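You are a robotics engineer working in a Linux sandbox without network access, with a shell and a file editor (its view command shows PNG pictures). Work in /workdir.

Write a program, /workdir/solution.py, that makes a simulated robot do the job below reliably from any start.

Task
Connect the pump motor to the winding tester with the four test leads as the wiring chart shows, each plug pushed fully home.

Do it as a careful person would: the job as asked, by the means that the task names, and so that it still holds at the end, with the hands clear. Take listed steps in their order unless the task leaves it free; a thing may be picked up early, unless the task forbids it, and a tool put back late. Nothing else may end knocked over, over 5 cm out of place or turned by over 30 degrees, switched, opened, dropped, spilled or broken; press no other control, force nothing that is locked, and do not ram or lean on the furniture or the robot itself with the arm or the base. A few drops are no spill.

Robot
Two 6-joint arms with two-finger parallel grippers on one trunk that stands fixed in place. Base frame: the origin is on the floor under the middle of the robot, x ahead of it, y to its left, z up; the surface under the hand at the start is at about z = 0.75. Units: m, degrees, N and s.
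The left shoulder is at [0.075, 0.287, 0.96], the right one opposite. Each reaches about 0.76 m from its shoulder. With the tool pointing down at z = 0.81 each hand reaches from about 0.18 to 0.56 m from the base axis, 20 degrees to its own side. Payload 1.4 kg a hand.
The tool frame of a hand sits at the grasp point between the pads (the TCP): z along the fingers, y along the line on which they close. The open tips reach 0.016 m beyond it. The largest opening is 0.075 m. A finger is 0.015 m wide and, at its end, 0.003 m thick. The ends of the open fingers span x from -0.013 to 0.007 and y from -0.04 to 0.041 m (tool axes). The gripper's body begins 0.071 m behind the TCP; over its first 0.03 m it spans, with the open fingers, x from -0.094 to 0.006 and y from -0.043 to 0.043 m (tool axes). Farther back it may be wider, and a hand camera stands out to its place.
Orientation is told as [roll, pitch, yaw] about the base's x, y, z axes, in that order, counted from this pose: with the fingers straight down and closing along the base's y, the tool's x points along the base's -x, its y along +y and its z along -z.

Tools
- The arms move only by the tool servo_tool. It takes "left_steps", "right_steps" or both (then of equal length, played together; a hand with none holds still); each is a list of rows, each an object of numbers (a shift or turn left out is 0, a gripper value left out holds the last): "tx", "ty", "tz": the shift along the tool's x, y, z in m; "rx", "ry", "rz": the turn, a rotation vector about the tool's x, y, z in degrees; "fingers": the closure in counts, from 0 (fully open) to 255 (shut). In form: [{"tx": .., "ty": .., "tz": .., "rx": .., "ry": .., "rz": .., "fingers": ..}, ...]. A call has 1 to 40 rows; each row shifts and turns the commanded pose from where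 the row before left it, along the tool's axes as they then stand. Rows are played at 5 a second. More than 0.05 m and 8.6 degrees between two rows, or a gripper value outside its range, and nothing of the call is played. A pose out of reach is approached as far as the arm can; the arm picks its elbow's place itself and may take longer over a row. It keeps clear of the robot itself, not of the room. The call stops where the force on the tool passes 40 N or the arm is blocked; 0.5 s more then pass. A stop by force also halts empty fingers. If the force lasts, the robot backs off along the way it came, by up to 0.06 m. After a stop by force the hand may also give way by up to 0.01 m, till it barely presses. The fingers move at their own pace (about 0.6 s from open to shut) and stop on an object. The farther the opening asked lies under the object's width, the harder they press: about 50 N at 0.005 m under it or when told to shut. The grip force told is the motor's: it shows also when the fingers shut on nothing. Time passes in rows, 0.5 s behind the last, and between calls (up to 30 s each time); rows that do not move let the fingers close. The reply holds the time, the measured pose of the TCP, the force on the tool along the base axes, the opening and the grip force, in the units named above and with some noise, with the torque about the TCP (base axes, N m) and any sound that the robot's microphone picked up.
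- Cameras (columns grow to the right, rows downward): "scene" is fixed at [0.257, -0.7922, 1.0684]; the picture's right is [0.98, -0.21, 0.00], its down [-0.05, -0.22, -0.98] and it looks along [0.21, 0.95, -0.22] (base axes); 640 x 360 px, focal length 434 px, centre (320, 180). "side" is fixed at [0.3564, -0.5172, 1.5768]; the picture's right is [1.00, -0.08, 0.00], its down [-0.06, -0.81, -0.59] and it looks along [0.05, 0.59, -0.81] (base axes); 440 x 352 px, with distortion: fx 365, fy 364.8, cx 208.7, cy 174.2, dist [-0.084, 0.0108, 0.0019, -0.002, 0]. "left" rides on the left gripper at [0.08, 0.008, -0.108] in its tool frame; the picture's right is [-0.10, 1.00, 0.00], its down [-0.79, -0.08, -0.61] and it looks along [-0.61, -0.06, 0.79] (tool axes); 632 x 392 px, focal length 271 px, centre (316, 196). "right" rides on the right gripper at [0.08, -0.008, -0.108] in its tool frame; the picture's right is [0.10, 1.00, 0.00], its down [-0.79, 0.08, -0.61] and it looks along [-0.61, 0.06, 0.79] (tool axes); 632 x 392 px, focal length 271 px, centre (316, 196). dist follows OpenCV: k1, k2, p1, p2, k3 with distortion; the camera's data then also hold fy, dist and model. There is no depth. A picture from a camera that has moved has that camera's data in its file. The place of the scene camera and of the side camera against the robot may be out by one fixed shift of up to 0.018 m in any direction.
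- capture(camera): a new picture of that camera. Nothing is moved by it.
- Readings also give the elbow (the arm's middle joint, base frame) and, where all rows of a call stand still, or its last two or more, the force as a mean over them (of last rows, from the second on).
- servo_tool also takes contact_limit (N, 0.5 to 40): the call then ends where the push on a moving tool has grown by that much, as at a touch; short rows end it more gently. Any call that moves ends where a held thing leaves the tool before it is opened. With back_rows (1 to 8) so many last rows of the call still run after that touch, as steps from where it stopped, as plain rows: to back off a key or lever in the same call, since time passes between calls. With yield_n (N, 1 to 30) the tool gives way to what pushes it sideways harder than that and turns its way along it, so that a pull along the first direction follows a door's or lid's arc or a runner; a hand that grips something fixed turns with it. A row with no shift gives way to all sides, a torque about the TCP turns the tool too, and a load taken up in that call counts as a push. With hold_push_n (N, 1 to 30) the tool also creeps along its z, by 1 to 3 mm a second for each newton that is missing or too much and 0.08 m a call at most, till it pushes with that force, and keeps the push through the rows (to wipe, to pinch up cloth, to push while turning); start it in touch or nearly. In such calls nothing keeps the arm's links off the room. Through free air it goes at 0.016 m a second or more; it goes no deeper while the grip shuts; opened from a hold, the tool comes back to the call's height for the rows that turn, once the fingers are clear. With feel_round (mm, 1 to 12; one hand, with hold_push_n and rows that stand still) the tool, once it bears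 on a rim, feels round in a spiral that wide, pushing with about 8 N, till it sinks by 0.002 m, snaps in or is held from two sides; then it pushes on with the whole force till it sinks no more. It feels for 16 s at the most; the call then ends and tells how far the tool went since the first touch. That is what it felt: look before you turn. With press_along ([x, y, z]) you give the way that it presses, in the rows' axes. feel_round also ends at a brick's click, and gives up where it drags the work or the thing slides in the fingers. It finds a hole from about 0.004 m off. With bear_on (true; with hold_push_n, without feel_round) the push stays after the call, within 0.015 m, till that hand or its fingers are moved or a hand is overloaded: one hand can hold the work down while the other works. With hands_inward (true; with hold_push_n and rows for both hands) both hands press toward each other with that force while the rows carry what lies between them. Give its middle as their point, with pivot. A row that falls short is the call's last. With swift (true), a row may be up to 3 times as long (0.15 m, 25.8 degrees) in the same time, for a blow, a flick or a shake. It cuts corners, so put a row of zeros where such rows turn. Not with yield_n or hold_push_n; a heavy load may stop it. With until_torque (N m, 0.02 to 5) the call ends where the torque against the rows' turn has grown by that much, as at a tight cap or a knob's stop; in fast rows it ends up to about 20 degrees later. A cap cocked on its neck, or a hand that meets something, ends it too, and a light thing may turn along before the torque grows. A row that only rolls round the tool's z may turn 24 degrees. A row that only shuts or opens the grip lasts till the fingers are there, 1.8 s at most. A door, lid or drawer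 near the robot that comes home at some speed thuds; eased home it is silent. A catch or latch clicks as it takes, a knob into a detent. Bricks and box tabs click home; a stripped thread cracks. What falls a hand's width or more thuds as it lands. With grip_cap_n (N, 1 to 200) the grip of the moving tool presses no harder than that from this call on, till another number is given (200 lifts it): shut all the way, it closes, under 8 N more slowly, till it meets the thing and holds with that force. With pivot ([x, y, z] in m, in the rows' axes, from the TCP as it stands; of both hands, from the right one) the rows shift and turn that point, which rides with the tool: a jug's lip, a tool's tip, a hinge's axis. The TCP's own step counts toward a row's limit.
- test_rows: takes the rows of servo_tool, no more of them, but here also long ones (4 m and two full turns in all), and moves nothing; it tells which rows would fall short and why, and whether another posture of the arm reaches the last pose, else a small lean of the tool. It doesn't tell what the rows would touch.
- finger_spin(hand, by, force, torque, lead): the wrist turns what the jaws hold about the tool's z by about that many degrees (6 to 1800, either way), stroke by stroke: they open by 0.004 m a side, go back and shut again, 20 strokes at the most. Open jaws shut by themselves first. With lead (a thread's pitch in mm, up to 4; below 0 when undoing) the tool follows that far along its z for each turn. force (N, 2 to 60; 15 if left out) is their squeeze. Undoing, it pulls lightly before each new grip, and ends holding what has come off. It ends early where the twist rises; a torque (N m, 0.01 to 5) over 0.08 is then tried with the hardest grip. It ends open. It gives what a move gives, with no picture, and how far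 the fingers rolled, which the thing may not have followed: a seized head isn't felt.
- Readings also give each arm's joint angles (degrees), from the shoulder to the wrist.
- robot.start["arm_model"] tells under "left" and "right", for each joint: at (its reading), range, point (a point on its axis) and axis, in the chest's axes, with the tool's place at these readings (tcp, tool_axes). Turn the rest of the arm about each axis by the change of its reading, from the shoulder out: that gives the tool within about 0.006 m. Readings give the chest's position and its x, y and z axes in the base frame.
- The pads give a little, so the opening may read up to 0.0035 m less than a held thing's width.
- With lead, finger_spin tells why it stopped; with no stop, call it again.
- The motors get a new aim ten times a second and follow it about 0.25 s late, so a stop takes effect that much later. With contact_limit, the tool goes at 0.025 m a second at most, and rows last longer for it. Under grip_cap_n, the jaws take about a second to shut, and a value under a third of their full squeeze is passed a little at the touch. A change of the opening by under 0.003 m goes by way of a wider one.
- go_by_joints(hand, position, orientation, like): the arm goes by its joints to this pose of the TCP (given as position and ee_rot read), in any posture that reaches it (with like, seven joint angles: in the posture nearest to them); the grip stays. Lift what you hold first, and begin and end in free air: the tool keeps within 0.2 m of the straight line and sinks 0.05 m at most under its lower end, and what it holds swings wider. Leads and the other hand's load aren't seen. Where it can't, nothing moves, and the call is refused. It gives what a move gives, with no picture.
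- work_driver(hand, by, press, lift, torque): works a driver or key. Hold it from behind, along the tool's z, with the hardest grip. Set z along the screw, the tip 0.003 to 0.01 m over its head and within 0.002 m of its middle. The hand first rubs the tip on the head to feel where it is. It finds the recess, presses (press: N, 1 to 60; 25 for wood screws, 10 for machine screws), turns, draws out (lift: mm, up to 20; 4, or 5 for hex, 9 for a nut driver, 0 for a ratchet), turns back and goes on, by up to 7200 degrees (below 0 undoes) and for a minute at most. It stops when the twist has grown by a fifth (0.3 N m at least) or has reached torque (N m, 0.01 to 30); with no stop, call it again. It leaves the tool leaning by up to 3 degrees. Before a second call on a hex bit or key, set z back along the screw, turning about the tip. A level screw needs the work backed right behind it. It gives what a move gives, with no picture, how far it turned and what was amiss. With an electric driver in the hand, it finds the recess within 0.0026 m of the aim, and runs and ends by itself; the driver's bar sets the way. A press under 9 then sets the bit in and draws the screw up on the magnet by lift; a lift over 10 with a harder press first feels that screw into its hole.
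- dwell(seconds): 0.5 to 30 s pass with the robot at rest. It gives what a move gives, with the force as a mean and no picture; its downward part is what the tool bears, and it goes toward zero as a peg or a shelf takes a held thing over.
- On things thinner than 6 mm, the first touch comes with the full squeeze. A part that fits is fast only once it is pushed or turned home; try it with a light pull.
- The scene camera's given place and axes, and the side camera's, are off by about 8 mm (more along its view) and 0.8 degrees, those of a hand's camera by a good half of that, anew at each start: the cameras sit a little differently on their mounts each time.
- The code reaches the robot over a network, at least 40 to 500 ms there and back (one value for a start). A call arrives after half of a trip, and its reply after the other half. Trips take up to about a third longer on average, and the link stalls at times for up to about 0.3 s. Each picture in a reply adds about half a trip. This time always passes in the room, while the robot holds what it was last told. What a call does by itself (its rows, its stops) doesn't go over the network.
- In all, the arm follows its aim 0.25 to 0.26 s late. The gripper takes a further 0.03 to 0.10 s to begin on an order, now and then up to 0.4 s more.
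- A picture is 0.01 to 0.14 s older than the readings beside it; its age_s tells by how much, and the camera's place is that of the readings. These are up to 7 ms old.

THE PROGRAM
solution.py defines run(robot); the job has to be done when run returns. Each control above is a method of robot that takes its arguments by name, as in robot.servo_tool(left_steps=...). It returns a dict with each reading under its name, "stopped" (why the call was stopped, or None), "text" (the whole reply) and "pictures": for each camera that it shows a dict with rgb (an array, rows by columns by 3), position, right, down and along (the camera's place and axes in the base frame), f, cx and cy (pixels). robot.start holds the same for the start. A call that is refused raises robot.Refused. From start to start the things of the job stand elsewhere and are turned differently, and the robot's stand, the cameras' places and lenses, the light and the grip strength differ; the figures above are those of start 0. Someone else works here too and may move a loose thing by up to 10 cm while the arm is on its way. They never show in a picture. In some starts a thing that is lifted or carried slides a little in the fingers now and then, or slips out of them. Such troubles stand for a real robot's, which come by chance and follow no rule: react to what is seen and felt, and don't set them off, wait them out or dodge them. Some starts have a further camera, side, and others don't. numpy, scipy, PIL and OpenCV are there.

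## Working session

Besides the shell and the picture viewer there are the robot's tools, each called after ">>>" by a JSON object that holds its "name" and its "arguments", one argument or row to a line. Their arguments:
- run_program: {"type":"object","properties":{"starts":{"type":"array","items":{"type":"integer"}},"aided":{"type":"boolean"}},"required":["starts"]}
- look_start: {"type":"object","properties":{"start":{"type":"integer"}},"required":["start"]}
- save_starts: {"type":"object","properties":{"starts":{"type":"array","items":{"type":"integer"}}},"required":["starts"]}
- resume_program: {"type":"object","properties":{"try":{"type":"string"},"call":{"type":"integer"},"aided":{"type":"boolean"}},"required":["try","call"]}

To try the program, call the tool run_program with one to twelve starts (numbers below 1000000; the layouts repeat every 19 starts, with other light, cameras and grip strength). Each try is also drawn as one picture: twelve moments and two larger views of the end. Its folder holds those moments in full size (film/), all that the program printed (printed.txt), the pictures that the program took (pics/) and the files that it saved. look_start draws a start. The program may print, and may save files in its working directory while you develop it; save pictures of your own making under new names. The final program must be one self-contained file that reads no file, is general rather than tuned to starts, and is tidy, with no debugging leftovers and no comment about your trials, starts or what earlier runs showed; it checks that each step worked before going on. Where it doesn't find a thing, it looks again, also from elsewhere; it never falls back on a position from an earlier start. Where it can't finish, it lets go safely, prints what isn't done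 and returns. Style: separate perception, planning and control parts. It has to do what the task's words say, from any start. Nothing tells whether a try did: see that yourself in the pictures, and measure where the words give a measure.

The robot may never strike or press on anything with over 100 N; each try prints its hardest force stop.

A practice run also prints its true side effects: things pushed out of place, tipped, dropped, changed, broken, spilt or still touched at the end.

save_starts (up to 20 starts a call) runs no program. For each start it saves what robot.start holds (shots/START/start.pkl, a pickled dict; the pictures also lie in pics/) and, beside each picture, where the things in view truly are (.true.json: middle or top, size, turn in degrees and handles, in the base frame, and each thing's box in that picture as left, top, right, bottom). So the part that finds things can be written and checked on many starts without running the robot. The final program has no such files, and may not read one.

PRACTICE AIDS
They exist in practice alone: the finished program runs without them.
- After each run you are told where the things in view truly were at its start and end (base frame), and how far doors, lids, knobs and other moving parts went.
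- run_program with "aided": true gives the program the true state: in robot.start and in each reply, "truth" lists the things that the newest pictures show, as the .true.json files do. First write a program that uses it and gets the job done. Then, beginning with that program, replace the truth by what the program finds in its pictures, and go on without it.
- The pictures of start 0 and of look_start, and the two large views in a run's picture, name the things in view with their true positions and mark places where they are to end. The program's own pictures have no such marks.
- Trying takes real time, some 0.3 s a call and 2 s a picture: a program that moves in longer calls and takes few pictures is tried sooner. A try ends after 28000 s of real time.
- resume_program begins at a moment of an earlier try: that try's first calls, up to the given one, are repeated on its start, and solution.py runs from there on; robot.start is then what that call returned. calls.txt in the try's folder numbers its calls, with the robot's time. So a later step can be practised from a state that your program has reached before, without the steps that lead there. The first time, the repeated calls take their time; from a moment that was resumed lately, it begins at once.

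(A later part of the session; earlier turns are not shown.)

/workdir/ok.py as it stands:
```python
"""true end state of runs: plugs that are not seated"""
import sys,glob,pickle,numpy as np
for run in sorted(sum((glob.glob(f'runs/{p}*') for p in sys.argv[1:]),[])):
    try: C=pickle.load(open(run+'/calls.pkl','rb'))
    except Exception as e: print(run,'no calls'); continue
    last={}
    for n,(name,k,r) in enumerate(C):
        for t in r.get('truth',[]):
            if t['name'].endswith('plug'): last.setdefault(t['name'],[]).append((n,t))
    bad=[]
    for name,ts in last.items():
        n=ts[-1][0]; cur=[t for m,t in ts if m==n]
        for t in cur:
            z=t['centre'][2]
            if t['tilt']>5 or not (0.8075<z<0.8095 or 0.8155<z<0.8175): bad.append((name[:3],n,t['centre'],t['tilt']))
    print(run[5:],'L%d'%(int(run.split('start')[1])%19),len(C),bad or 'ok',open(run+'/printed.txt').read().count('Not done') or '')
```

```bash
cd /workdir; python3 ok.py 019; cat runs/019_*/printed.txt; ./sm.sh $(ls runs | grep ^019) | grep -vE "^\[[0-9]+\] [a-z]+-[mt] [LR] c[0-9.]+: 11 (x11 )?O (17! 23|17 23!) HOME ?$" | grep -v "MOVE: laid $" | cut -c1-220; python3 t67.py 019
```

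```text
019_start171 L0 357 [('blu', 356, [0.552, 0.26, 0.81], 1)] 
019_start176 L5 399 ok 
019_start177 L6 323 ok 
019_start178 L7 340 ok 
019_start179 L8 525 ok 
019_start180 L9 491 ok 
019_start181 L10 352 ok 
019_start185 L14 473 ok 
019_start187 L16 544 ok 
019_start188 L17 475 ok 
019_start195 L5 541 ok 
019_start207 L17 348 ok 
== 019_start171 [356] END 1160.026 108.7478
[23] red-m R c1.8: 11 O 17! 23 <52:the plug is not home> 
   [58] reseat 
[218] blue-m L c0.6: 11 O 17 23 [244]   servo ['left'] 4  t 382.5 [([0.5417, 0.2597, 0.8183], [-8.5, 1.3, 9.7], 0.0138)] stopped in row 4 (left hand): the arm was blocked; the comman28 HOME 
== 019_start176 [398] END 1399.3891 111.8221
UNTANGLE(red yello left False) 
[23] yellow-m L c0.0: laid 
[168] yellow-t L c0.0: 11 O 17! 23 HOME UNTANGLE(blue green right False) 
[202] green-t R c0.4: laid 
== 019_start177 [322] END 1224.3012 98.4663
UNTANGLE(red yello left True) 
[23] yellow-m L c0.5: 
[35] red-t R c1.2: laid 11 O 17! 23 HOME 
== 019_start178 [339] END 1157.7099 99.1554
[256] green-t R c0.8: 11 O 17! FSTOP279 23 HOME 
== 019_start179 [524] END 2310.6582 211.9708
UNTANGLE(red blue right True) 
[23] blue-t R c0.0: 
[34] red-m L c3.4: laid 11 O 17! 23 HOME 
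[76] red-t L c3.0: 11 O 17! 23 HOME UNTANGLE(yello blue right True) 
[111] blue-t R c1.0: 
[122] yellow-m L c2.7: <126:a finger came down on something> laid UNTANGLE(yello blue right True) 
[135] blue-t R c3.5: 
[146] yellow-m L c6.6: laid <167:the plug has slid in the fingers> laid 
[176] yellow-m L c2.0: <191:the plug has slid in the fingers> laid 
[234] yellow-t L c2.3: 11 O 17! 23 HOME UNTANGLE(blue green right True) 
[270] green-t R c0.0: laid 
[327] blue-m R c4.4: <334:a finger came down on something> 
[354] blue-m R c6.2: <371:the plug has slid in the fingers> laid 
[381] blue-m L c4.6: 11 O 17! 23 <411:the plug is not home> 
   [417] reseat 
== 019_start180 [490] END 1724.861 180.4455
[221] blue-m L c0.0: 11 x11 O 17! 23 <261:the plug is not home> 
   [267] reseat 11 17 23 FSTOP274 28 HOME 
[284] green-t R c0.0: 11 x<312:the plug has slid in the fingers> laid 
[321] green-t R c2.6: <324:the plug is not where it was> 
[328] green-t R c4.6: <331:the plug is not where it was> 
[399] FETCH green-m R c15.1: laid 
[415] green-m L c1.1: <432:the plug has slid in the fingers> laid 
== 019_start181 [351] END 1325.9467 96.1534
[126] yellow-t R c2.8: 11 O 17 23! HOME UNTANGLE(blue green right True) 
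[159] green-t R c0.3: 
[169] blue-m L c10.0: laid <185:the plug sits badly in the fingers> laid 
== 019_start185 [472] END 1608.6071 135.0802
UNTANGLE(red yello left False) 
[23] yellow-m L c0.4: laid 
[123] yellow-m L c4.0: 11 x11 x11 x11 x11 x<191:the pin does not find its hole> laid 
[401] green-m L c3.5: 11 x11 x11 x11 O 17! 23 HOME
== 019_start187 [543] END 1823.3286 215.1629
UNTANGLE(red yello left True) 
[23] yellow-m L c1.6: 
[33] red-t R c6.1: laid <47:the plug sits badly in the fingers> laid 
[174] FETCH yellow-t L c15.9: laid 
[206] FETCH yellow-t L c15.6: laid 
[239] FETCH yellow-t L c16.0: laid 
[272] FETCH yellow-t L c16.0: laid UNTANGLE(blue green right True) 
[290] green-t R c0.0: 
[300] blue-m L c6.1: laid <314:the plug sits badly in the fingers> laid 
[489] FETCH yellow-t R c16.5: laid 
== 019_start188 [474] END 1758.4841 139.8672
UNTANGLE(red yello left True) 
[23] yellow-m L c1.3: 
[34] red-t R c7.1: laid <49:the plug sits badly in the fingers> laid 
[127] yellow-m L c3.5: THUD136 <142:the plug has slid in the fingers> laid 
[151] yellow-m L c3.5: 11 x11 x11 x11 x11 x<218:the pin does not find its hole> laid 
[279] yellow-t R c0.0: <296:the plug has slid in the fingers> laid 
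== 019_start195 [540] END 1901.2543 176.832
UNTANGLE(red yello left False) 
[23] yellow-m L c0.1: laid 
[109] yellow-m L c4.0: 11 O 17! 23 <140:the plug is not home> 
   [146] reseat 11 17 FSTOP153 23 <158:the plug is not home> 
   [164] reseat PULLED169 SWEEP173 SWEEP181 SWEEP189 11 O 17! 23 HOME 
[235] FETCH yellow-t L c16.2: laid 
[263] yellow-t L c0.0: 11 O 17! 23 HOME UNTANGLE(blue green right False) 
[298] green-t R c0.5: laid 
   [498] reseat PULLED502 SWEEP506 11 O 17! 23 HOME
== 019_start207 [347] END 1290.9699 96.4817
UNTANGLE(red yello left True) 
[23] yellow-m L c1.3: 
[33] red-t R c5.1: laid <47:the plug sits badly in the fingers> laid 
150
019_start179 176 ('yellow', 'motor') L  [0.36 0.23] inc 16 0.759 ang 9.3037 swing 3 miss 0 SETBACK the plug has slid in the fingers
019_start180 284 ('green', 'tester') R  [ 0.43 -0.04] inc 0 0.756 ang 0.2738 swing 54 miss 1 SETBACK the plug has slid in the fingers
019_start180 415 ('green', 'motor') L  [ 0.31 -0.01] inc 0 0.756 ang 0.8696 swing 14 miss 0 SETBACK the plug has slid in the fingers
019_start181 169 ('blue', 'motor') L  [ 0.37 -0.2 ] inc 7 0.758 ang 2.9498 swing None miss 0 SETBACK the plug sits badly in the finge
019_start185 123 ('yellow', 'motor') L  [0.41 0.33] inc 14 0.759 ang 7.4902 swing 11 miss 5 SETBACK the pin does not find its hole
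019_start185 401 ('green', 'motor') L  [0.39 0.06] inc 0 0.756 ang 0.9741 swing 3 miss 3 HOME ('green', 'motor')
019_start187 125 ('yellow', 'motor') L  [0.4  0.32] inc 15 0.759 ang 3.8743 swing 1 miss 0 HOME ('yellow', 'motor')
019_start188 151 ('yellow', 'motor') L  [0.36 0.2 ] inc 8 0.758 ang 5.622 swing 8 miss 5 SETBACK the pin does not find its hole
019_start188 228 ('yellow', 'motor') L  [0.39 0.11] inc 19 0.76 ang 4.5302 swing 5 miss 0 HOME ('yellow', 'motor')
019_start188 279 ('yellow', 'tester') R  [0.32 0.05] inc 0 0.757 ang 0.7544 swing 13 miss 0 SETBACK the plug has slid in the fingers
019_start195 109 ('yellow', 'motor') L  [0.43 0.33] inc 19 0.759 ang 16.6004 swing 3 miss 0 SETBACK the plug is not home
```

```bash
cd /workdir; ./sm.sh 019_start171 | grep -A2 blue-m; grep -E "seat \('blue', 'motor|reseat" runs/019_start171/trace.txt; grep -oE "^\[[0-9]+\].*\('b', \(0.55[0-9]*, 0.26[0-9]*, 0.8[0-9]*\), [-0-9.]+, [0-9]+" runs/019_start171/trace.txt | sed -E "s/ .*\('b'/ /"
```

```text
[201] blue-m R c7.8 MOVE: laid 
[218] blue-m L c0.6: 11 O 17 23 [244]   servo ['left'] 4  t 382.5 [([0.5417, 0.2597, 0.8183], [-8.5, 1.3, 9.7], 0.0138)] stopped in row 4 (left hand): the arm was blocked; the comman28 HOME 
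[256] green-t L c0.6: 11 O 17! 23 HOME 
[291] green-m R c3.9 MOVE: laid 
[58] reseat [-0.1345  0.1882 -0.7992] [ 0.0048 -0.0096 -0.9999] [1.     0.9522 1.     0.952 ]
[251] seat ('blue', 'motor') [0.7708 0.1957 0.9159] [ 0.025   0.0145 -0.9996] 0.7433 0.9724
[348] seat ('blue', 'motor') [ 0.7365 -0.4788  1.3566] [ 0.0247  0.0109 -0.9996] 1.0 0.9286
[350] seat ('blue', 'motor') [-0.1534 -0.4816  0.3681] [-0.0084 -0.0042 -1.    ] 0.5091 0.9969
[234] , (0.551, 0.26, 0.828), 90.0, 3
[240] , (0.551, 0.26, 0.816), 90.0, 3
[246] , (0.551, 0.26, 0.81), 90.0, 2
[251] , (0.552, 0.26, 0.81), 89.0, 1
[327] , (0.552, 0.26, 0.81), 88.0, 1
```

```bash
cd /workdir && wc -l parts/*.py && cat build.sh && cat parts/job.py
```

```text
   169 parts/arms.py
    77 parts/calib.py
    65 parts/debug.py
    49 parts/facts.py
   175 parts/geo.py
    27 parts/harness.py
    15 parts/ink.py
   547 parts/job.py
   142 parts/panel.py
    99 parts/picture.py
   445 parts/plan.py
   191 parts/plugs.py
    52 parts/strands.py
  2053 total
#!/bin/sh
# usage: build.sh main-part...
cd /workdir; cat parts/geo.py parts/facts.py parts/ink.py parts/picture.py parts/panel.py parts/plugs.py parts/strands.py parts/calib.py parts/plan.py parts/arms.py parts/job.py "$@" > solution.py


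# ======================================================================================
# The job
# ======================================================================================

# A plug in a hand, with its pose in the tool's frame as it was gripped and as it was last seen.
Hold = namedtuple("Hold", "hand end gripped pose")


class Job:
    """Finds the devices and the leads, and puts the plugs in one by one."""

    # Poses of the left hand (camera's side, tilt, x, y, z); the right hand takes their mirror images.
    REST = (180, 0, 0.29, 0.34, 1.0)
    SURVEY = [(180, -8, 0.42, 0.14, 1.0), (125, 0, 0.43, 0.14, 0.94), (235, 0, 0.40, 0.16, 0.95),
              (180, -35, 0.46, 0.15, 0.93), (180, -55, 0.47, 0.16, 0.91)]
    WIDER_SURVEY = [(180, -8, 0.40, 0.28, 1.0), (150, -15, 0.36, 0.2, 1.0), (210, -15, 0.36, 0.2, 1.0)]
    LOOKOUTS = [(180, -4, 0.32, 0.13, 0.97), (180, 0, 0.33, 0.32, 0.97), (125, 0, 0.42, 0.16, 0.96),
                (250, 10, 0.42, 0.2, 0.98), (180, -8, 0.41, 0.14, 1.0), (180, 0, 0.33, 0.52, 0.97)]
    MIDDLE_LOOKOUT = (180, -4, 0.33, 0.02, 0.97)

    LIGHT_PUSH, HARD_PUSHES, PULL = 11, (17, 23, 28), 16
    LIGHT_GRIP, FULL_GRIP = 9, 200

    def __init__(self, robot):
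        self.arms = Arms(robot)
        self.calibration, self.room = self.arms.calibration, self.arms.room
        self.panels = {name: Panel(name) for name in SOCKETS}
        self.layout = None
        self.holds = []
        self.drift = {}
        self.home = set()
        self.tried, self.fetched = [], []
        self.covers = None
        self.repeats = Counter()

    @property
    def hold(self):
        """What was picked up last."""
        return self.holds[-1]

    # ---- Looking

    def look_with_both(self, pose):
        self.arms.travel({hand: mirrored(hand, *pose) for hand in HANDS}, gap=FULL_GAP)
        return {hand: self.arms.look(hand) for hand in HANDS}

    def sight_plate(self, hand, picture, name):
        """Looks for a plate in a picture and measures it for the calibration."""
        panel = self.panels[name]
        if name in self.calibration.places:
            guess, score = panel.search(picture, self.calibration.device(name), (0.04, 0.04), range(-8, 9, 4))
        else:
            guess = frame(np.eye(3), [0.55, 0.0, TABLE + PLATE_HEIGHT[name]])
            guess, score = panel.search(picture, guess, (0.12, 0.42), range(-24, 25, 4))
        found = panel.align(picture, guess) if score > 0.42 else None
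        trace("plate", hand, name, score, found and found[2])
        if found and found[2] > 0.86:
            self.calibration.add_plate(hand, self.arms.joints(hand), name, *found[:2])

    def survey(self):
        """Finds both devices and calibrates the arms on them."""
        pictures = []
        for pose in self.SURVEY + self.WIDER_SURVEY:
            if pose in self.WIDER_SURVEY and len(self.calibration.places) == len(SOCKETS):
                break
            pictures.append(self.look_with_both(pose))
            for hand, name in itertools.product(HANDS, SOCKETS):
                self.sight_plate(hand, pictures[-1][hand], name)
            self.calibration.fit()
        pictures.append(self.look_with_both(self.LOOKOUTS[0]))
        for hand in HANDS:
            tips = find_fingertips([pair[hand] for pair in pictures], self.calibration.mounts[hand])
            if tips:
                self.calibration.add_tips(hand, *tips)
        self.calibration.fit()
        trace("survey", self.calibration.places, self.calibration.arms, list(self.calibration.tips))
        return len(self.calibration.places) == len(SOCKETS)

    def true_tool(self, hand):
        """The tool's pose, with the drift from the calibration that the last sight of a plate has shown."""
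        return self.drift.get(hand, np.eye(4)) @ self.arms.tool(hand)

    def anchored_look(self, hand, device):
        """A picture whose camera is placed by the plate in it, if the plate can be made out."""
        picture = self.arms.look(hand)
        calibrated, plate = picture.pose, self.calibration.device(device)
        picture.pose = self.drift.get(hand, np.eye(4)) @ calibrated
        found = self.panels[device].align(picture, plate)
        if found and found[2] > 0.8:
            in_camera, information, _ = found
            if hand not in self.drift:
                self.calibration.add_plate(hand, self.arms.joints(hand), device, in_camera, information)
            picture.anchor(plate, in_camera, information)
            self.drift[hand] = picture.pose @ inverse(calibrated)
        trace("anchor", hand, device, found and found[2], 1000 * untwist(inverse(plate) @ self.drift.get(hand, np.eye(4)) @ plate))
        return picture

    def read_table(self, pictures):
        """The loose plugs and the cables that these pictures show."""
        plugs = {colour: [] for colour in WIRING}
        for colour, own in plugs.items():
            found = [f for picture in pictures for f in find_plugs(picture, colour, *BENCH)]
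            for plug, score in sorted(found, key=lambda f: -f[1]):
                middle = plug_middle(plug)
                free = all(box_distance(middle, *box) > 0.003 for box in self.room.boxes(None))
                if free and score > 0.9 and all(np.linalg.norm(middle - plug_middle(known)) > 0.014 for known in own):
                    own.append(plug)
                    trace("loose", colour, plug[:3, 3], azimuth(plug[:3, 2]), score)
        cables = {colour: np.vstack([find_cables(picture, colour, own) for picture in pictures])
                  for colour, own in plugs.items()}
        return Layout(plugs, cables, pictures)

    def next_step(self):
        """Looks over the table, from more places if need be, for a way to go on with the next open end.
        An end that has given much trouble waits for the others."""
        ends = sorted(self.open_ends(), key=lambda end: sum(step.end == end for step in self.tried + 2 * self.fetched) // 7)
        pictures = []
        for pose in self.LOOKOUTS if ends else ():
            pictures += self.look_with_both(pose).values()
            self.layout = self.read_table(pictures)
            if self.covers is None:
                self.covers = set().union(*map(find_covers, pictures))
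            step = plan_step(self.room, self.layout, ends[0], self.tried)
            if step and step.cost < FETCH_COST:
                return step
        strands = {colour: find_strands(pictures, colour) for colour in WIRING}
        for end in ends:
            step = cheapest([plan_step(self.room, self.layout, end, self.tried),
                             plan_fetch(self.room, strands, end, self.fetched)])
            if step:
                return step
        return None

    def open_ends(self):
        return [end for end in ENDS if end not in self.room.plugged]

    def is_loose(self, colour):
        return all(end[0] != colour for end in self.room.plugged)

    def find_again(self, hand, colour, plug):
        """A loose plug's pose from close by, and its incline."""
        picture, place = self.arms.look(hand), plug_middle(plug)
        for found, _ in find_plugs(picture, colour, place - 0.06, place + 0.06):
            if np.linalg.norm(plug_middle(found) - place) < 0.014:
                incline = find_incline([picture, *self.layout.pictures], colour, found)
                trace("hover", 1000 * (found - plug)[:3, 3], incline, angle_between(found[:3, 2], plug[:3, 2]))
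                if angle_between(found[:3, 2], plug[:3, 2]) < 15 + incline:
                    return found, incline
        raise Setback("the plug is not where it was")

    def locate(self):
        """The held plug's pose as both hands' cameras see it against the plate, the poorer agreement, and
        whether a cable passes under it."""
        hand, end, _, pose = self.hold
        width = self.arms.held_width(hand)
        if not is_plug(width):
            raise Setback("the plug has slipped out")
        pictures = [self.anchored_look(seeing, end[1]) for seeing in (hand, OTHER[hand])]
        plug, seen = fit_held_plug(pictures, end[0], self.true_tool(hand) @ pose, width)
        trace("locate", width, "tip", 1000 * (apply(plug, PIN * Z) - self.room.socket(*end)), "dir", plug[:3, 2], "seen", seen.ravel(), "moved", 1000 * untwist(inverse(self.true_tool(hand) @ pose) @ plug))
        overlay(pictures, plug)
        if seen[:, 1].max() < 0.55:
            raise Setback("the plug cannot be made out in the fingers")
        return plug, seen[seen[:, 0] > 0.1, 1].min(initial=1.0), is_crossed(pictures, plug, self.room.socket(*end))

    def see_hold(self):
        """Takes note of how the plug sits in the fingers, which must be much as it was gripped.
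        Tells whether a cable passes under it."""
        plug, agreement, crossed = self.locate()
        pose = between_fingers(inverse(self.true_tool(self.hold.hand)) @ plug)
        slide = (inverse(self.hold.gripped) @ pose)[:3, 3]
        trace("hold", 1000 * slide, agreement, crossed)
        if agreement < 0.5 or np.abs(slide - 0.001 * Y).max() > 0.0055:
            raise Setback("the plug has slid in the fingers")
        self.holds[-1] = self.hold._replace(pose=frame(self.hold.gripped[:3, :3], pose[:3, 3]))
        return crossed

    def pin_tip(self):
        """Where the held plug's pin ends, from the mouth of its socket."""
        return apply(self.locate()[0], PIN * Z) - self.room.socket(*self.hold.end)

    def plug_height(self, picture, end):
        """How far a plug stands out of its socket: infinite if it is not there, None if the view is blocked."""
        socket = self.room.socket(*end)
        plug, [(visible, agreement)] = fit_plug([picture], end[0], standing_plug(socket, 0.0), STANDING)
        trace("seat", end, 1000 * (plug[:3, 3] - socket), plug[:3, 2], visible, agreement)
        overlay([picture], plug)
        if visible < 0.5:
            return None
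        return plug[2, 3] - socket[2] if agreement > 0.75 else np.inf

    # ---- Handling

    def rest(self, hand):
        self.arms.travel({hand: mirrored(hand, *self.REST)})

    def pick(self, step):
        """Grips a lying plug and lifts it."""
        arms, hand, plug = self.arms, step.hand, step.plug
        self.tried.append(step)
        trace("STEP", step.cost, step.end, step.hand, step.plug[:3, 3], azimuth(step.plug[:3, 2]), step.grasp, step.spot is not None and (step.spot[:3, 3], azimuth(step.spot[:3, 2])))
        if not self.holds:
            self.rest(OTHER[hand])
        arms.travel({hand: shifted(grasp_pose(plug, *step.grasp)[0], 0.035 * Z)}, gap=PICK_GAP)
        plug, incline = self.find_again(hand, step.end[0], plug)
        tool, in_hand = grasp_pose(plug, *step.grasp, incline)
        if incline and not np.isfinite(grasp_costs(self.room, hand, tool[None])[0]):
            raise Setback("the plug cannot be gripped as it lies")
        arms.settle(hand, shifted(tool, 0.018 * Z), 0.0012)
        height = arms.lower(hand, tool, 0.0065)
        trace("touch", 1000 * (arms.tool(hand) - tool)[:3, 3])
        if height > 0.008:
            raise Setback("a finger came down on something")
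        arms.grip(hand, 0.0)
        if not is_plug(arms.held_width(hand)):
            arms.grip(hand, PICK_GAP)
            raise Setback("the grip is not on the plug")
        self.holds.append(Hold(hand, step.end, in_hand, in_hand))
        if not arms.nudge(hand, 0.045 * Z) or not is_plug(arms.held_width(hand)):
            raise Setback("the plug did not come up")

    def fetch(self, step):
        """Takes a lead by its cable, lightly enough for it to slip if it is caught, and lays it in the open."""
        arms, hand = self.arms, step.hand
        self.fetched.append(step)
        self.tried = [earlier for earlier in self.tried if earlier.end[0] != step.end[0]]
        trace("FETCH", step.cost, step.end, hand, plug_middle(step.plug), step.plug[:3, 2], step.tool[:3, 2], step.gap)
        self.rest(OTHER[hand])
        arms.travel({hand: shifted(step.tool, 0.05 * Z)}, gap=step.gap)
        arms.settle(hand, shifted(step.tool, 0.02 * Z), 0.0012)
        overlay([arms.look(hand)], step.plug)
        arms.lower(hand, step.tool, 0.004)
        arms.grip(hand, 0.0, grip_cap_n=self.LIGHT_GRIP)
        trace("fetching", 1000 * (arms.tool(hand) - step.tool)[:3, 3], arms.gap(hand))
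        in_hand = inverse(step.tool) @ step.plug
        self.holds.append(Hold(hand, step.end, in_hand, in_hand))
        arms.nudge(hand, 0.05 * Z)
        overlay([arms.look(hand)], arms.tool(hand) @ in_hand)
        self.lay_down()

    def lay_down(self, wanted=()):
        """Lays the held plug on the table, in one of the wanted spots if the hand can reach it."""
        arms, (hand, end, gripped, _) = self.arms, self.hold
        costs, spots = plan_spots(self.room, self.layout, end, arms.tool(hand) @ gripped)
        costs, spots = np.r_[np.full(len(wanted), -9.0), costs], np.array([*wanted, *spots])
        index = best(costs + laying_costs(self.room, hand, gripped, spots))
        if index is None:
            raise Setback("there is no place to lay the plug")
        tool = spots[index] @ inverse(gripped)
        arms.travel({hand: shifted(tool, 0.03 * Z)}, carrying=True)
        height = arms.lower(hand, tool, 0.002)
        trace("laid", height)
        self.release(PICK_GAP)
        arms.nudge(hand, 0.05 * Z)

    def release(self, gap):
        self.arms.grip(self.holds.pop().hand, gap, grip_cap_n=self.FULL_GRIP)

    def draw(self, hand, reach, height=0.11):
        """The pose in which a hand holds its plug over the bench, so far to its own side."""
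        return plan_carry(self.room, hand, self.arms.tool(hand), [0.35, SIDE[hand] * reach, TABLE + height])

    def uncover(self, under, over):
        """Draws a lead off the one that it lies across, and lays it down to the side. If they are woven
        together, the other hand draws the lower one the other way, and keeps it."""
        arms, outer = self.arms, "left" if self.layout.cables[over][:, 1].mean() > 0 else "right"
        inner, side = OTHER[outer], SIDE[outer]
        self.repeats[under, over] += 1
        step = plan_grip(self.room, self.layout, outer, over, self.tried)
        trace("UNTANGLE", under, over, outer, (over, under) in self.covers)
        if not step:
            raise Setback("the upper lead cannot be gripped")
        self.pick(step)
        arms.travel({outer: self.draw(outer, side * step.plug[1, 3] + 0.38)}, carrying=True)
        if (over, under) in self.covers:
            arms.travel({inner: mirrored(inner, *self.MIDDLE_LOOKOUT)}, gap=FULL_GAP)
            self.layout = self.read_table([arms.look(inner)])
            step = plan_grip(self.room, self.layout, inner, under, self.tried)
            if step:
                self.pick(step)
        for reach in (0.6, 0.76):
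            arms.travel({hold.hand: self.draw(outer, reach) if hold.hand == outer else self.draw(inner, reach - 0.4, 0.15)
                         for hold in self.holds}, carrying=True)
        self.covers -= {(under, over), (over, under)}
        self.holds.reverse()
        self.lay_down(lying_plug([0.41, side * 0.32, LYING], np.array([-105.0, -90, -75]) * side))
        self.rest(outer)

    def heading_for(self, hand, in_hand, end):
        cost, toward = plan_insertion(self.room, hand, in_hand, end)
        if not np.isfinite(cost):
            raise Setback("the plug sits badly in the fingers")
        return toward

    def come_near(self, hand, in_hand, end, **options):
        """Brings a hand in front of a socket and the other one to watch it; returns the fingers' heading."""
        arms, watcher, socket = self.arms, OTHER[hand], self.room.socket(*end)
        toward = self.heading_for(hand, in_hand, end)
        home = upright(in_hand, socket, toward)
        arms.travel({hand: standoff(home)}, **options)
        view = plan_view(self.room, watcher, socket, toward + 110 * SIDE[watcher],
                         (self.calibration.joints(hand, shifted(home, PIN * Z))[0], HELD_GAP))
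        if view is not None:
            arms.travel({watcher: view}, gap=SHUT_GAP)
        self.drift = {}
        return toward

    def push(self, rot, force):
        """Pushes the held plug down; tells whether it has snapped home."""
        arms, hand = self.arms, self.hold.hand
        snaps, start = arms.snaps, arms.tool(hand)
        arms.push(hand, frame(rot, arms.tool(hand)[:3, 3] - 0.003 * Z), self.hold.pose[:3, 3], force)
        trace("pushed", force, arms.snaps > snaps, 1000 * (arms.tool(hand) - start)[:3, 3], np.degrees(Rotation.from_matrix(arms.tool(hand)[:3, :3] @ rot.T).as_rotvec()), arms.reading.get(hand + "_mean force"))
        return arms.snaps > snaps

    def ease(self, tool):
        self.arms.push(self.hold.hand, tool, self.hold.pose[:3, 3], 0.0)
        trace("eased", 1000 * (self.arms.tool(self.hold.hand) - tool)[:3, 3], self.arms.reading.get(self.hold.hand + "_mean force"))

    def try_hole(self, mouth):
        """Dips the pin to the tool's pose `mouth` and leans on it; returns where its tip has got to."""
        hand, drift = self.hold.hand, dict(self.drift)
        self.arms.line(hand, shifted(mouth, -0.005 * Z), 0.004, bearing=True)
        trace("dipped", 1000 * (self.arms.tool(hand) - mouth)[:3, 3])
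        if self.push(mouth[:3, :3], self.LIGHT_PUSH):
            return -PIN * Z
        self.drift[hand] = shifted(drift.get(hand, np.eye(4)), Arms.FLEX * self.LIGHT_PUSH)
        tip = self.pin_tip()
        self.drift = drift
        return tip

    def push_home(self, mouth, forces=HARD_PUSHES):
        """Pushes the plug, whose pin is in its hole, harder until it has snapped in and bears on the plate,
        and eases off."""
        snaps = self.arms.snaps
        for force in forces:
            self.push(mouth[:3, :3], force)
            if self.arms.reading["stopped"] or self.arms.snaps > snaps and force >= self.HARD_PUSHES[1]:
                break
        self.ease(shifted(mouth, -PIN * Z))
        return self.arms.snaps > snaps

    def sweep(self, mouth):
        """Draws the pin along the plate, across the socket, to take a cable away from there."""
        hand, end, _, _ = self.hold
        first, last = SWEEPS[self.repeats["sweep", end] % len(SWEEPS)]
        self.repeats["sweep", end] += 1
        trace("SWEEP", first, last)
        for place in ((0, 0, 0.022), (*first, 0.022), (*first, 0.0), (*last, 0.0), (*last, 0.005)):
            goal = shifted(mouth, self.calibration.device(end[1])[:3, :3] @ place)
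            self.arms.nudge(hand, (goal - self.arms.tool(hand))[:3, 3])
            trace("swept", 1000 * (self.arms.tool(hand) - mouth)[:3, 3])

    def plug_in(self, toward, crossed):
        """Clears the socket of cables and tries the pin where its hole is likeliest until it goes in.
        Tells whether it has snapped home."""
        arms, (hand, end, _, _) = self.arms, self.hold
        socket, search = self.room.socket(*end), HoleSearch(toward)

        def over(height):
            tool = upright(self.hold.pose, socket + np.r_[search.aim(), PIN + height], toward)
            return inverse(self.drift.get(hand, np.eye(4))) @ tool

        def hover(height):
            arms.settle(hand, over(height))
            return self.see_hold()

        hover(0.022)
        toward = self.heading_for(hand, self.hold.pose, end)
        crossed = crossed or hover(0.006)
        for _ in SWEEPS:
            if crossed:
                self.sweep(over(0.0))
                crossed = hover(0.006)
        for _ in range(5):
            arms.settle(hand, over(0.003), 0.0004)
            astray = (arms.tool(hand) - over(0.0))[:3, 3]
            trace("ready", 1000 * search.aim(), 1000 * astray)
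            mouth, snaps = shifted(arms.tool(hand), -astray[2] * Z), arms.snaps
            tip = self.try_hole(mouth)
            if arms.snaps > snaps:
                self.push_home(mouth, self.HARD_PUSHES[:2])
                return True
            if tip[2] < -0.0042 and np.linalg.norm(tip[:2]) < 0.006:
                trace("CAUGHT", 1000 * tip)
                if self.push_home(mouth):
                    return True
                tip = self.pin_tip()
                if tip[2] < -0.6 * PIN and np.linalg.norm(tip[:2]) < 0.0035:
                    return False
            trace("MISSED", 1000 * tip)
            self.ease(shifted(mouth, 0.003 * Z))
            search.missed(search.aim() + astray[:2])
            hover(0.006)
        raise Setback("the pin does not find its hole")

    def let_go(self, snapped):
        """Opens the fingers around a plug that stands in its socket, draws them back and sees that it is home."""
        arms, (hand, end, _, _) = self.arms, self.hold
        self.room.plugged.add(end)
        self.release(FREE_GAP)
        back = -unit(arms.tool(hand)[:3, 2] * [1, 1, 0])
        arms.nudge(hand, 0.035 * back + 0.004 * Z)
        arms.nudge(hand, 0.04 * back + 0.04 * Z)
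        height = self.plug_height(self.anchored_look(OTHER[hand], end[1]), end)
        self.calibration.fit()
        if not (snapped if height is None else height < PROUD):
            raise Setback("the plug is not home")
        self.home.add(end)
        trace("HOME", end)

    def insert(self, toward, crossed=False):
        """Puts the held plug in the socket that the hand has come near."""
        arms, (hand, end, _, _) = self.arms, self.hold
        try:
            snapped = self.plug_in(toward, crossed)
        except Setback:
            if not is_plug(arms.gap(hand)):
                self.room.plugged.add(end)
                self.release(FREE_GAP)
            arms.nudge(hand, 0.02 * Z)
            arms.nudge(hand, 0.01 * Z - 0.05 * heading(toward))
            raise
        self.let_go(snapped)

    def reseat(self, end):
        """Grips a plug that stands in its socket anew and pushes it home. If that has not helped before,
        a cable may be caught under it, so it is pulled out and put in again."""
        arms, socket = self.arms, self.room.socket(*end)
        self.repeats[end] += 1
        hand = min(HANDS, key=lambda hand: plan_insertion(self.room, hand, USUAL_HOLD, end)[0])
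        toward = self.come_near(hand, USUAL_HOLD, end, gap=PICK_GAP)
        pictures = [self.anchored_look(seeing, end[1]) for seeing in (hand, OTHER[hand])]
        plug, seen = fit_plug(pictures, end[0], standing_plug(socket + 0.004 * Z, 0.0), STANDING)
        trace("reseat", 1000 * (plug[:3, 3] - socket), plug[:3, 2], seen.ravel())
        overlay(pictures, plug)
        if seen[:, 1].max() < 0.7:
            self.room.plugged.remove(end)
            raise Setback("the plug is out of its socket")
        if seen[:, 1].min() > 0.8 and plug[2, 3] - socket[2] < PROUD / 2:
            self.home.add(end)
            return
        tool = inverse(self.drift.get(hand, np.eye(4))) @ upright(USUAL_HOLD, plug[:3, 3], toward)
        arms.settle(hand, shifted(tool, -0.03 * tool[:3, 2]), 0.0015)
        arms.settle(hand, tool, 0.0015)
        arms.grip(hand, 0.0)
        self.holds.append(Hold(hand, end, USUAL_HOLD, USUAL_HOLD))
        mouth = shifted(arms.tool(hand), (socket[2] + PIN - plug[2, 3]) * Z)
        gripped = is_plug(arms.held_width(hand))
        if gripped and self.repeats[end] > 1:
            arms.push(hand, mouth, USUAL_HOLD[:3, 3], -self.PULL)
            trace("PULLED", 1000 * (arms.tool(hand) - mouth)[:3, 3])
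            self.ease(shifted(mouth, 0.022 * Z))
            self.room.plugged.remove(end)
            self.insert(toward, crossed=True)
        else:
            self.let_go(gripped and self.push_home(mouth, (self.LIGHT_PUSH, *self.HARD_PUSHES)))

    def withdraw(self):
        """Lays down what the hands still hold, and brings them to rest."""
        arms = self.arms
        while self.holds:
            hand = self.hold.hand
            if len(self.holds) == 1:
                self.rest(OTHER[hand])
            self.repeats["laying"] += 1
            if arms.held_width(hand) > 0.002 and self.repeats["laying"] <= 3:
                self.lay_down()
            else:
                self.release(PICK_GAP)
            self.repeats["laying"] = 0
        for hand in sorted(HANDS, key=lambda hand: -SIDE[hand] * arms.tool(hand)[1, 3]):
            if arms.tool(hand)[2, 3] < TABLE + 0.03:
                arms.nudge(hand, 0.05 * Z)
            self.rest(hand)

    def inspect(self):
        """Looks at all plugs that were put in, and takes back those that are not home any more."""
        for device, hand in (("motor", "left"), ("tester", "right")):
            unsure = [end for end in self.home if end[1] == device]
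            for around in (180, 140, 220):
                view = unsure and plan_view(self.room, hand, self.calibration.device(device)[:3, 3], around,
                                            self.arms.state(OTHER[hand]))
                if unsure and view is not None:
                    self.arms.travel({hand: view}, gap=SHUT_GAP)
                    self.drift = {}
                    picture = self.anchored_look(hand, device)
                    heights = {end: self.plug_height(picture, end) for end in unsure}
                    unsure = [end for end, height in heights.items() if height is None or height > PROUD]
            self.home -= set(unsure)
            self.rest(hand)

    def carry_out(self, step):
        """Does a step, or first what has to come before it."""
        colour = step.end[0]
        covering = [over for under, over in sorted(self.covers) if under == colour and self.is_loose(under)
                    and self.is_loose(over) and self.repeats[under, over] < 2]
        if isinstance(step, Fetch):
            self.fetch(step)
        elif covering:
            self.uncover(colour, covering[0])
        else:
            later = [end for end in ENDS[4:] if end[0] != colour and self.is_loose(end[0])]
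            step = plan_clearing(self.room, self.layout, later, self.tried) or step
            self.pick(step)
            if step.spot is not None:
                self.lay_down([step.spot])
        if self.holds:
            hand, end, gripped, _ = self.hold
            self.insert(self.come_near(hand, gripped, end, carrying=True))

    def work(self):
        """Goes on until all plugs are home or nothing more can be done. They are inspected at the end,
        and whenever one was heard to pop out."""
        for _ in range(70):
            try:
                self.withdraw()
                if self.arms.popped or len(self.home) == len(ENDS):
                    self.arms.popped = False
                    self.inspect()
                    if len(self.home) == len(ENDS):
                        return
                proud = [end for end in ENDS if end in self.room.plugged - self.home and self.repeats[end] < 4]
                step = None if proud else self.next_step()
                if proud:
                    self.reseat(proud[0])
                elif step:
                    self.carry_out(step)
                else:
                    return
            except (Setback, self.arms.robot.Refused, np.linalg.LinAlgError) as setback:
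                trace("SETBACK", setback)


def run(robot):
    job = Job(robot)
    try:
        if job.survey():
            job.work()
        job.withdraw()
    except (Setback, robot.Refused) as setback:
        print("Gave up:", setback)
    for colour, device in ENDS:
        if (colour, device) not in job.home:
            print(f"Not done: the {colour} lead is not plugged home in {WIRING[colour][device]} on the {device}.")
```

```bash
cd /workdir && cat parts/arms.py parts/debug.py parts/facts.py
```

```text
# ======================================================================================
# Control
# ======================================================================================

class Setback(Exception):
    """A step did not work; the job goes on from a fresh look."""


def reported_pose(reading, hand):
    rot = Rotation.from_euler("xyz", reading[hand + "_ee_rot"], degrees=True).as_matrix()
    return frame(rot @ np.diag([-1.0, 1.0, -1.0]), reading[hand + "_position"])


def closure(gap):
    return float(np.clip(round(255 * (1 - gap / FULL_GAP)), 0, 255))


class Arms:
    """Moves the hands to calibrated poses and takes their cameras' pictures.

    Rows are relative, so a move that is reckoned from the measured pose makes up for what the soft
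    joints have left short. A hand that bears on something is reckoned from its aim instead."""

    YIELD = np.array([0.18, 0.18, 0.18, 4.2, 4.2, 4.2])  # degrees for each N m on a joint
    FLEX = np.array([0.00015, 0.0, 0.00045])  # from a tool's reading to its place, for each N that it presses down

    def __init__(self, robot):
        self.robot, self.reading = robot, robot.start
        chest = np.array(robot.start["chest position"])
        self.kinematics = {hand: Kinematics(robot.start["arm_model"][hand], chest, SIDE[hand]) for hand in HANDS}
        mounts = {hand: inverse(reported_pose(robot.start, hand)) @ camera_pose(robot.start["pictures"][hand])
                  for hand in HANDS}
        self.calibration = Calibration(self.kinematics, mounts)
        self.room = Room(self.calibration)
        self.aims = {}
        self.snaps, self.popped = 0, False

    def joints(self, hand):
        return self.kinematics[hand].solve(reported_pose(self.reading, hand))[0]

    def tool(self, hand):
        return self.calibration.tool(hand, self.joints(hand))

    def gap(self, hand):
        return float(self.reading[hand + "_finger_gap"])

    def state(self, hand):
        return self.joints(hand), self.gap(hand)

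    def play(self, rows, **options):
        """Plays rows for one or both hands; tells whether they ran to their end."""
        count = max(map(len, rows.values()))
        for first in range(0, count, 40):
            steps = {hand + "_steps": (own + [{"tx": 0.0}] * count)[first:min(first + 40, count)]
                     for hand, own in rows.items()}
            self.reading = self.robot.servo_tool(**steps, **options)
            self.snaps += "snap" in str(self.reading.get("heard"))
            self.popped |= "pop" in str(self.reading.get("heard"))
            if self.reading["stopped"]:
                self.aims.clear()
                return False
        return True

    def follow(self, paths, gap=None, bearing=False, **options):
        """Leads hands through joint readings, the fingers going to `gap`; tells whether nothing stopped them."""
        rows = {}
        for hand, path in paths.items():
            start = [self.joints(hand)]
            if hand in self.aims:
                aim = self.aims.pop(hand)
                start = np.linspace(aim, path[0], 2 + int(np.abs(path[0] - aim).max() / 3))[:-1]
            poses = self.kinematics[hand].forward(np.vstack([start, path]))
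            steps = untwist(inverse(poses[:-1]) @ poses[1:]) * np.r_[[1.0] * 3, [180 / np.pi] * 3]
            rows[hand] = [dict(zip(("tx", "ty", "tz", "rx", "ry", "rz"), map(float, step.round(7)))) for step in steps]
            if gap is not None:
                rows[hand][0]["fingers"] = closure(gap)
            if bearing:
                self.aims[hand] = path[-1]
        return self.play(rows, **options)

    def line(self, hand, goal, step=0.02, **options):
        """Moves the tool straight to a pose; tells whether nothing stopped it."""
        path, margin = self.calibration.joints(hand, straight_line(self.tool(hand), goal, step, 6.0))
        if margin.min() < -3.0:
            raise Setback("a pose is out of reach")
        return self.follow({hand: path}, **options)

    def nudge(self, hand, shift):
        """Shifts the tool straight, as far as the arm can."""
        tool = self.tool(hand)
        path, margin = self.calibration.joints(hand, straight_line(tool, shifted(tool, shift), 0.015))
        path = path[np.minimum.accumulate(margin) > -3.0]
        return len(path) > 0 and self.follow({hand: path})

    def settle(self, hand, goal, within=np.inf):
        """Moves straight to a pose in free air, then sideways until the tool is `within` this of it."""
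        moved = self.line(hand, goal)
        for _ in range(2):
            short = (goal - self.tool(hand))[:3, 3] * [1, 1, 0]
            if moved and np.linalg.norm(short) > within:
                moved = self.nudge(hand, short)
        if not moved:
            raise Setback("the hand was stopped")

    def lower(self, hand, goal, beyond):
        """Feels its way down to a pose and so far beyond, and tells how far over that pose the hand has
        stayed. The joints' friction can feel like a touch, so a stop that comes early is tried again."""
        for _ in range(3):
            before = self.tool(hand)[2, 3]
            arrived = self.line(hand, shifted(goal, -beyond * Z), 0.005, bearing=True, contact_limit=14)
            height = self.tool(hand)[2, 3]
            if arrived or height < goal[2, 3] - 0.001 or height > before - 0.001:
                break
        return height - goal[2, 3]

    def push(self, hand, tool, point, force):
        """Presses straight down with a point of the tool while it stays in this pose: each joint is aimed
        as far beyond its place as it yields to that force. Tells whether nothing stopped the hand."""
        q = self.calibration.joints(hand, tool)[0]
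        reported, points, axes = self.kinematics[hand].chain(q)
        torques = np.cross(axes, apply(reported, point) - points) @ (-force * Z)
        self.aims.setdefault(hand, self.joints(hand))
        return self.follow({hand: [q + self.YIELD * torques] * 3}, bearing=True)

    def way(self, hand, goal, step, carrying):
        """Joint readings along a clear route to a pose."""
        target, margin = self.calibration.joints(hand, goal)
        waypoints = margin > -2 and self.room.route(hand, self.joints(hand), target, self.gap(hand),
                                                    self.state(OTHER[hand]), carrying)
        if not waypoints:
            raise Setback("there is no clear way")
        path = []
        for a, b in zip([self.joints(hand)] + waypoints, waypoints):
            poses = self.kinematics[hand].forward(np.linspace(a, b, 21))
            speed = 20 * untwist(inverse(poses[:-1]) @ poses[1:])
            count = max(np.linalg.norm(speed[:, :3], axis=1).max() / step,
                        np.linalg.norm(speed[:, 3:], axis=1).max() / np.radians(min(8.0, 260 * step)))
            path += list(np.linspace(a, b, 2 + int(count))[1:])
        return path

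    def travel(self, goals, gap=None, carrying=False):
        """Moves one or both hands to poses along clear routes, opening the fingers to `gap`."""
        paths = {hand: self.way(hand, goal, 0.025 if carrying else 0.04, carrying) for hand, goal in goals.items()
                 if np.abs(self.tool(hand) - goal)[:3, 3].max() > 0.01 or np.abs(self.tool(hand) - goal).max() > 0.06
                 or gap is not None and abs(self.gap(hand) - gap) > 0.003}
        if paths and not self.follow(paths, gap):
            raise Setback("the hand was stopped on its way")
        if any(np.linalg.norm((self.tool(hand) - goal)[:3, 3]) > 0.02 for hand, goal in goals.items()):
            raise Setback("the hand fell short")

    def grip(self, hand, gap, **options):
        for _ in range(2):
            if self.play({hand: [{"fingers": closure(gap)}]}, **options):
                break

    def held_width(self, hand):
        """The width of what is between the shut fingers."""
        if self.reading[hand + "_finger_force"] < 15:
            self.grip(hand, 0.0)
        return self.gap(hand)

    def look(self, hand):
        data = self.robot.capture(camera=hand)["pictures"][hand]
        picture = Picture(data, self.tool(hand) @ self.calibration.mount(hand))
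        picture.cover([apply(self.tool(hand), hull) for hull in hand_hulls(self.gap(hand))], 3)
        picture.cover([apply(self.tool(OTHER[hand]), hull) for hull in hand_hulls(self.gap(OTHER[hand]))], 4)
        return picture


import pickle, time, traceback
np.set_printoptions(precision=4, suppress=True, linewidth=220)
DBG = {"n": 0, "log": None, "calls": [], "img": 0, "t0": time.time()}


def trace(*a):
    if DBG["log"] is None: DBG["log"] = open("trace.txt", "w")
    print("[%d]" % DBG["n"], *[np.round(v, 4) if isinstance(v, float) else str(v).replace("\n", "") for v in a], file=DBG["log"], flush=True)


def overlay(pictures, plug):
    ims = []
    for p in pictures:
        c = np.clip(p.project(plug_middle(plug)), [70, 70], p.size - 70).astype(int)
        im = p.rgb.copy(); im[~p.free] = im[~p.free] * 0.85 + [25, 0, 25]
        im = cv2.resize(im[c[1] - 70:c[1] + 70, c[0] - 70:c[0] + 70], None, fx=3, fy=3, interpolation=cv2.INTER_CUBIC)
        for hull in PLUG_HULLS[:2] + [prism(0.002, 8, PIN, 0)]:
            uv = (p.project(apply(plug, hull)) - c + 70) * 3 + 1
            cv2.polylines(im, [cv2.convexHull(np.int32(uv * 8))], True, (255, 0, 255), 1, cv2.LINE_8, 3)
        ims.append(im)
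    DBG["img"] += 1
    cv2.imwrite("ov_%03d_%d.jpg" % (DBG["n"], DBG["img"]), np.clip(np.hstack(ims)[..., ::-1], 0, 255).astype(np.uint8))


def debug_locate(job):
    try: job.locate()
    except Setback as s: trace("locate failed", s)


class Spy:
    def __init__(s, robot):
        s.robot = robot; s.start = robot.start; s.Refused = robot.Refused
        DBG["calls"].append(("start", {}, {k: v for k, v in robot.start.items()}))

    def __getattr__(s, name):
        def call(**k):
            r = getattr(s.robot, name)(**k); DBG["n"] += 1
            DBG["calls"].append((name, k, {a: ({c: {x: y for x, y in p.items() if x != "rgb"} for c, p in v.items()} if a == "pictures" else v) for a, v in r.items()}))
            if name == "servo_tool":
                hs = [h for h in HANDS if h + "_steps" in k]
                extra = [l for l in r["text"].split("\n") if not l.startswith(("left", "right", "chest", "clock", "stopped"))]
                trace("  servo", hs, len(k[hs[0] + "_steps"]), {a: b for a, b in k.items() if "steps" not in a and a != "press_along"} or "", "t", r["clock"], [(r[h + "_position"], r[h + "_wrist_force"], r[h + "_finger_gap"]) for h in hs], (r["stopped"] or "")[:100], extra or "")
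            elif "truth" in r:
                now = {(t["name"][0], tuple(t["centre"]), t["yaw"], t["tilt"]) for t in r["truth"] if t["name"].endswith("plug")}
                trace("  capture", k["camera"], sorted(now - DBG.setdefault("seen", set()))); DBG["seen"] |= now
            else:
                trace("  " + name, k)
            return r
        return call


plain_run = run


def run(robot):
    robot = Spy(robot)
    try:
        plain_run(robot)
    except Exception:
        trace("CRASH", traceback.format_exc()); print("CRASH")
    finally:
        trace("END", time.time() - DBG["t0"], time.process_time())
        pickle.dump(DBG["calls"], open("calls.pkl", "wb"))


# ======================================================================================
# The job and the things it is done with
# ======================================================================================

TABLE = 0.75
BENCH = np.array([[0.18, -0.75], [0.62, 0.75]])  # the corners (x, y) between which loose leads are looked for
SOCKETS = {"motor": ("Z2", "PE", "U1", "U2"), "tester": ("MAIN", "AUX", "COM", "EARTH")}
SOCKET_Y = (0.06, 0.02, -0.02, -0.06)
WIRING = {"red": {"motor": "U1", "tester": "MAIN"}, "blue": {"motor": "Z2", "tester": "AUX"},
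          "yellow": {"motor": "U2", "tester": "COM"}, "green": {"motor": "PE", "tester": "EARTH"}}
HUES = {"red": (340, 375), "yellow": (36, 62), "green": (115, 168), "blue": (212, 245)}
PLATE_HEIGHT = {"motor": 0.0478, "tester": 0.054}
SEAT = 0.0006  # from a plate to the face of a plug that is home
PROUD = 0.0013  # a plug that stands higher than that is not home

# A plug's frame lies in the middle of its body's front face, with z along the pin.
PIN, BODY, RELIEF = 0.013, 0.033, 0.010
LYING = TABLE + 0.0065

# Sections of a finger in the tool's frame: z, back x, front x, thickness.
FINGER = np.array([[0.0165, -0.003, 0.006, 0.003], [0.010, -0.013, 0.006, 0.004], [-0.013, -0.031, 0.006, 0.0065],
                   [-0.050, -0.060, 0.008, 0.022], [-0.071, -0.094, 0.008, 0.022]])
FINGERTIP = np.array([0.0058, 0.0015, 0.016])
FULL_GAP = 0.075
PAD_END = np.array([[x, y, 0.016] for x in (-0.013, 0.0065) for y in (-0.017, 0.017)])


def finger_sections(gap):
    """The corners of both fingers' sections, indexed by finger, section and corner."""
    return np.array([[[[x, side * (gap / 2 + y), z] for x in (back, front) for y in (0, thickness)]
                      for z, back, front, thickness in FINGER] for side in (-1, 1)])


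def hand_hulls(gap):
    """Convex pieces of a gripper in the tool's frame."""
    pieces = [finger[part].reshape(-1, 3) for finger in finger_sections(gap) for part in (np.s_[:3], np.s_[2:])]
    return pieces + [box_corners((-0.094, -0.05, -0.10), (0.008, 0.05, -0.062))]


# Boxes (low and high corner) in the frame of each device's plate, and in the base frame.
DEVICE_BOXES = {
    "motor": [((-0.041, -0.09, -0.1), (0.024, 0.09, 0.0)), ((-0.068, -0.112, -0.1), (0.1, 0.112, -0.041)),
              ((0.026, -0.105, -0.1), (0.095, 0.1, 0.03))],
    "tester": [((-0.046, -0.096, -0.1), (0.068, 0.096, 0.0)), ((-0.04, -0.115, -0.1), (0.06, 0.115, -0.047)),
               ((0.028, -0.096, -0.1), (0.068, 0.096, 0.038))]}
CHART_BOX = ((0.1, -1.0, -0.1), (1.0, 1.0, 0.4))
STAND_BOX = ((-0.3, -0.5, 0.0), (0.165, 0.5, 0.865))
```

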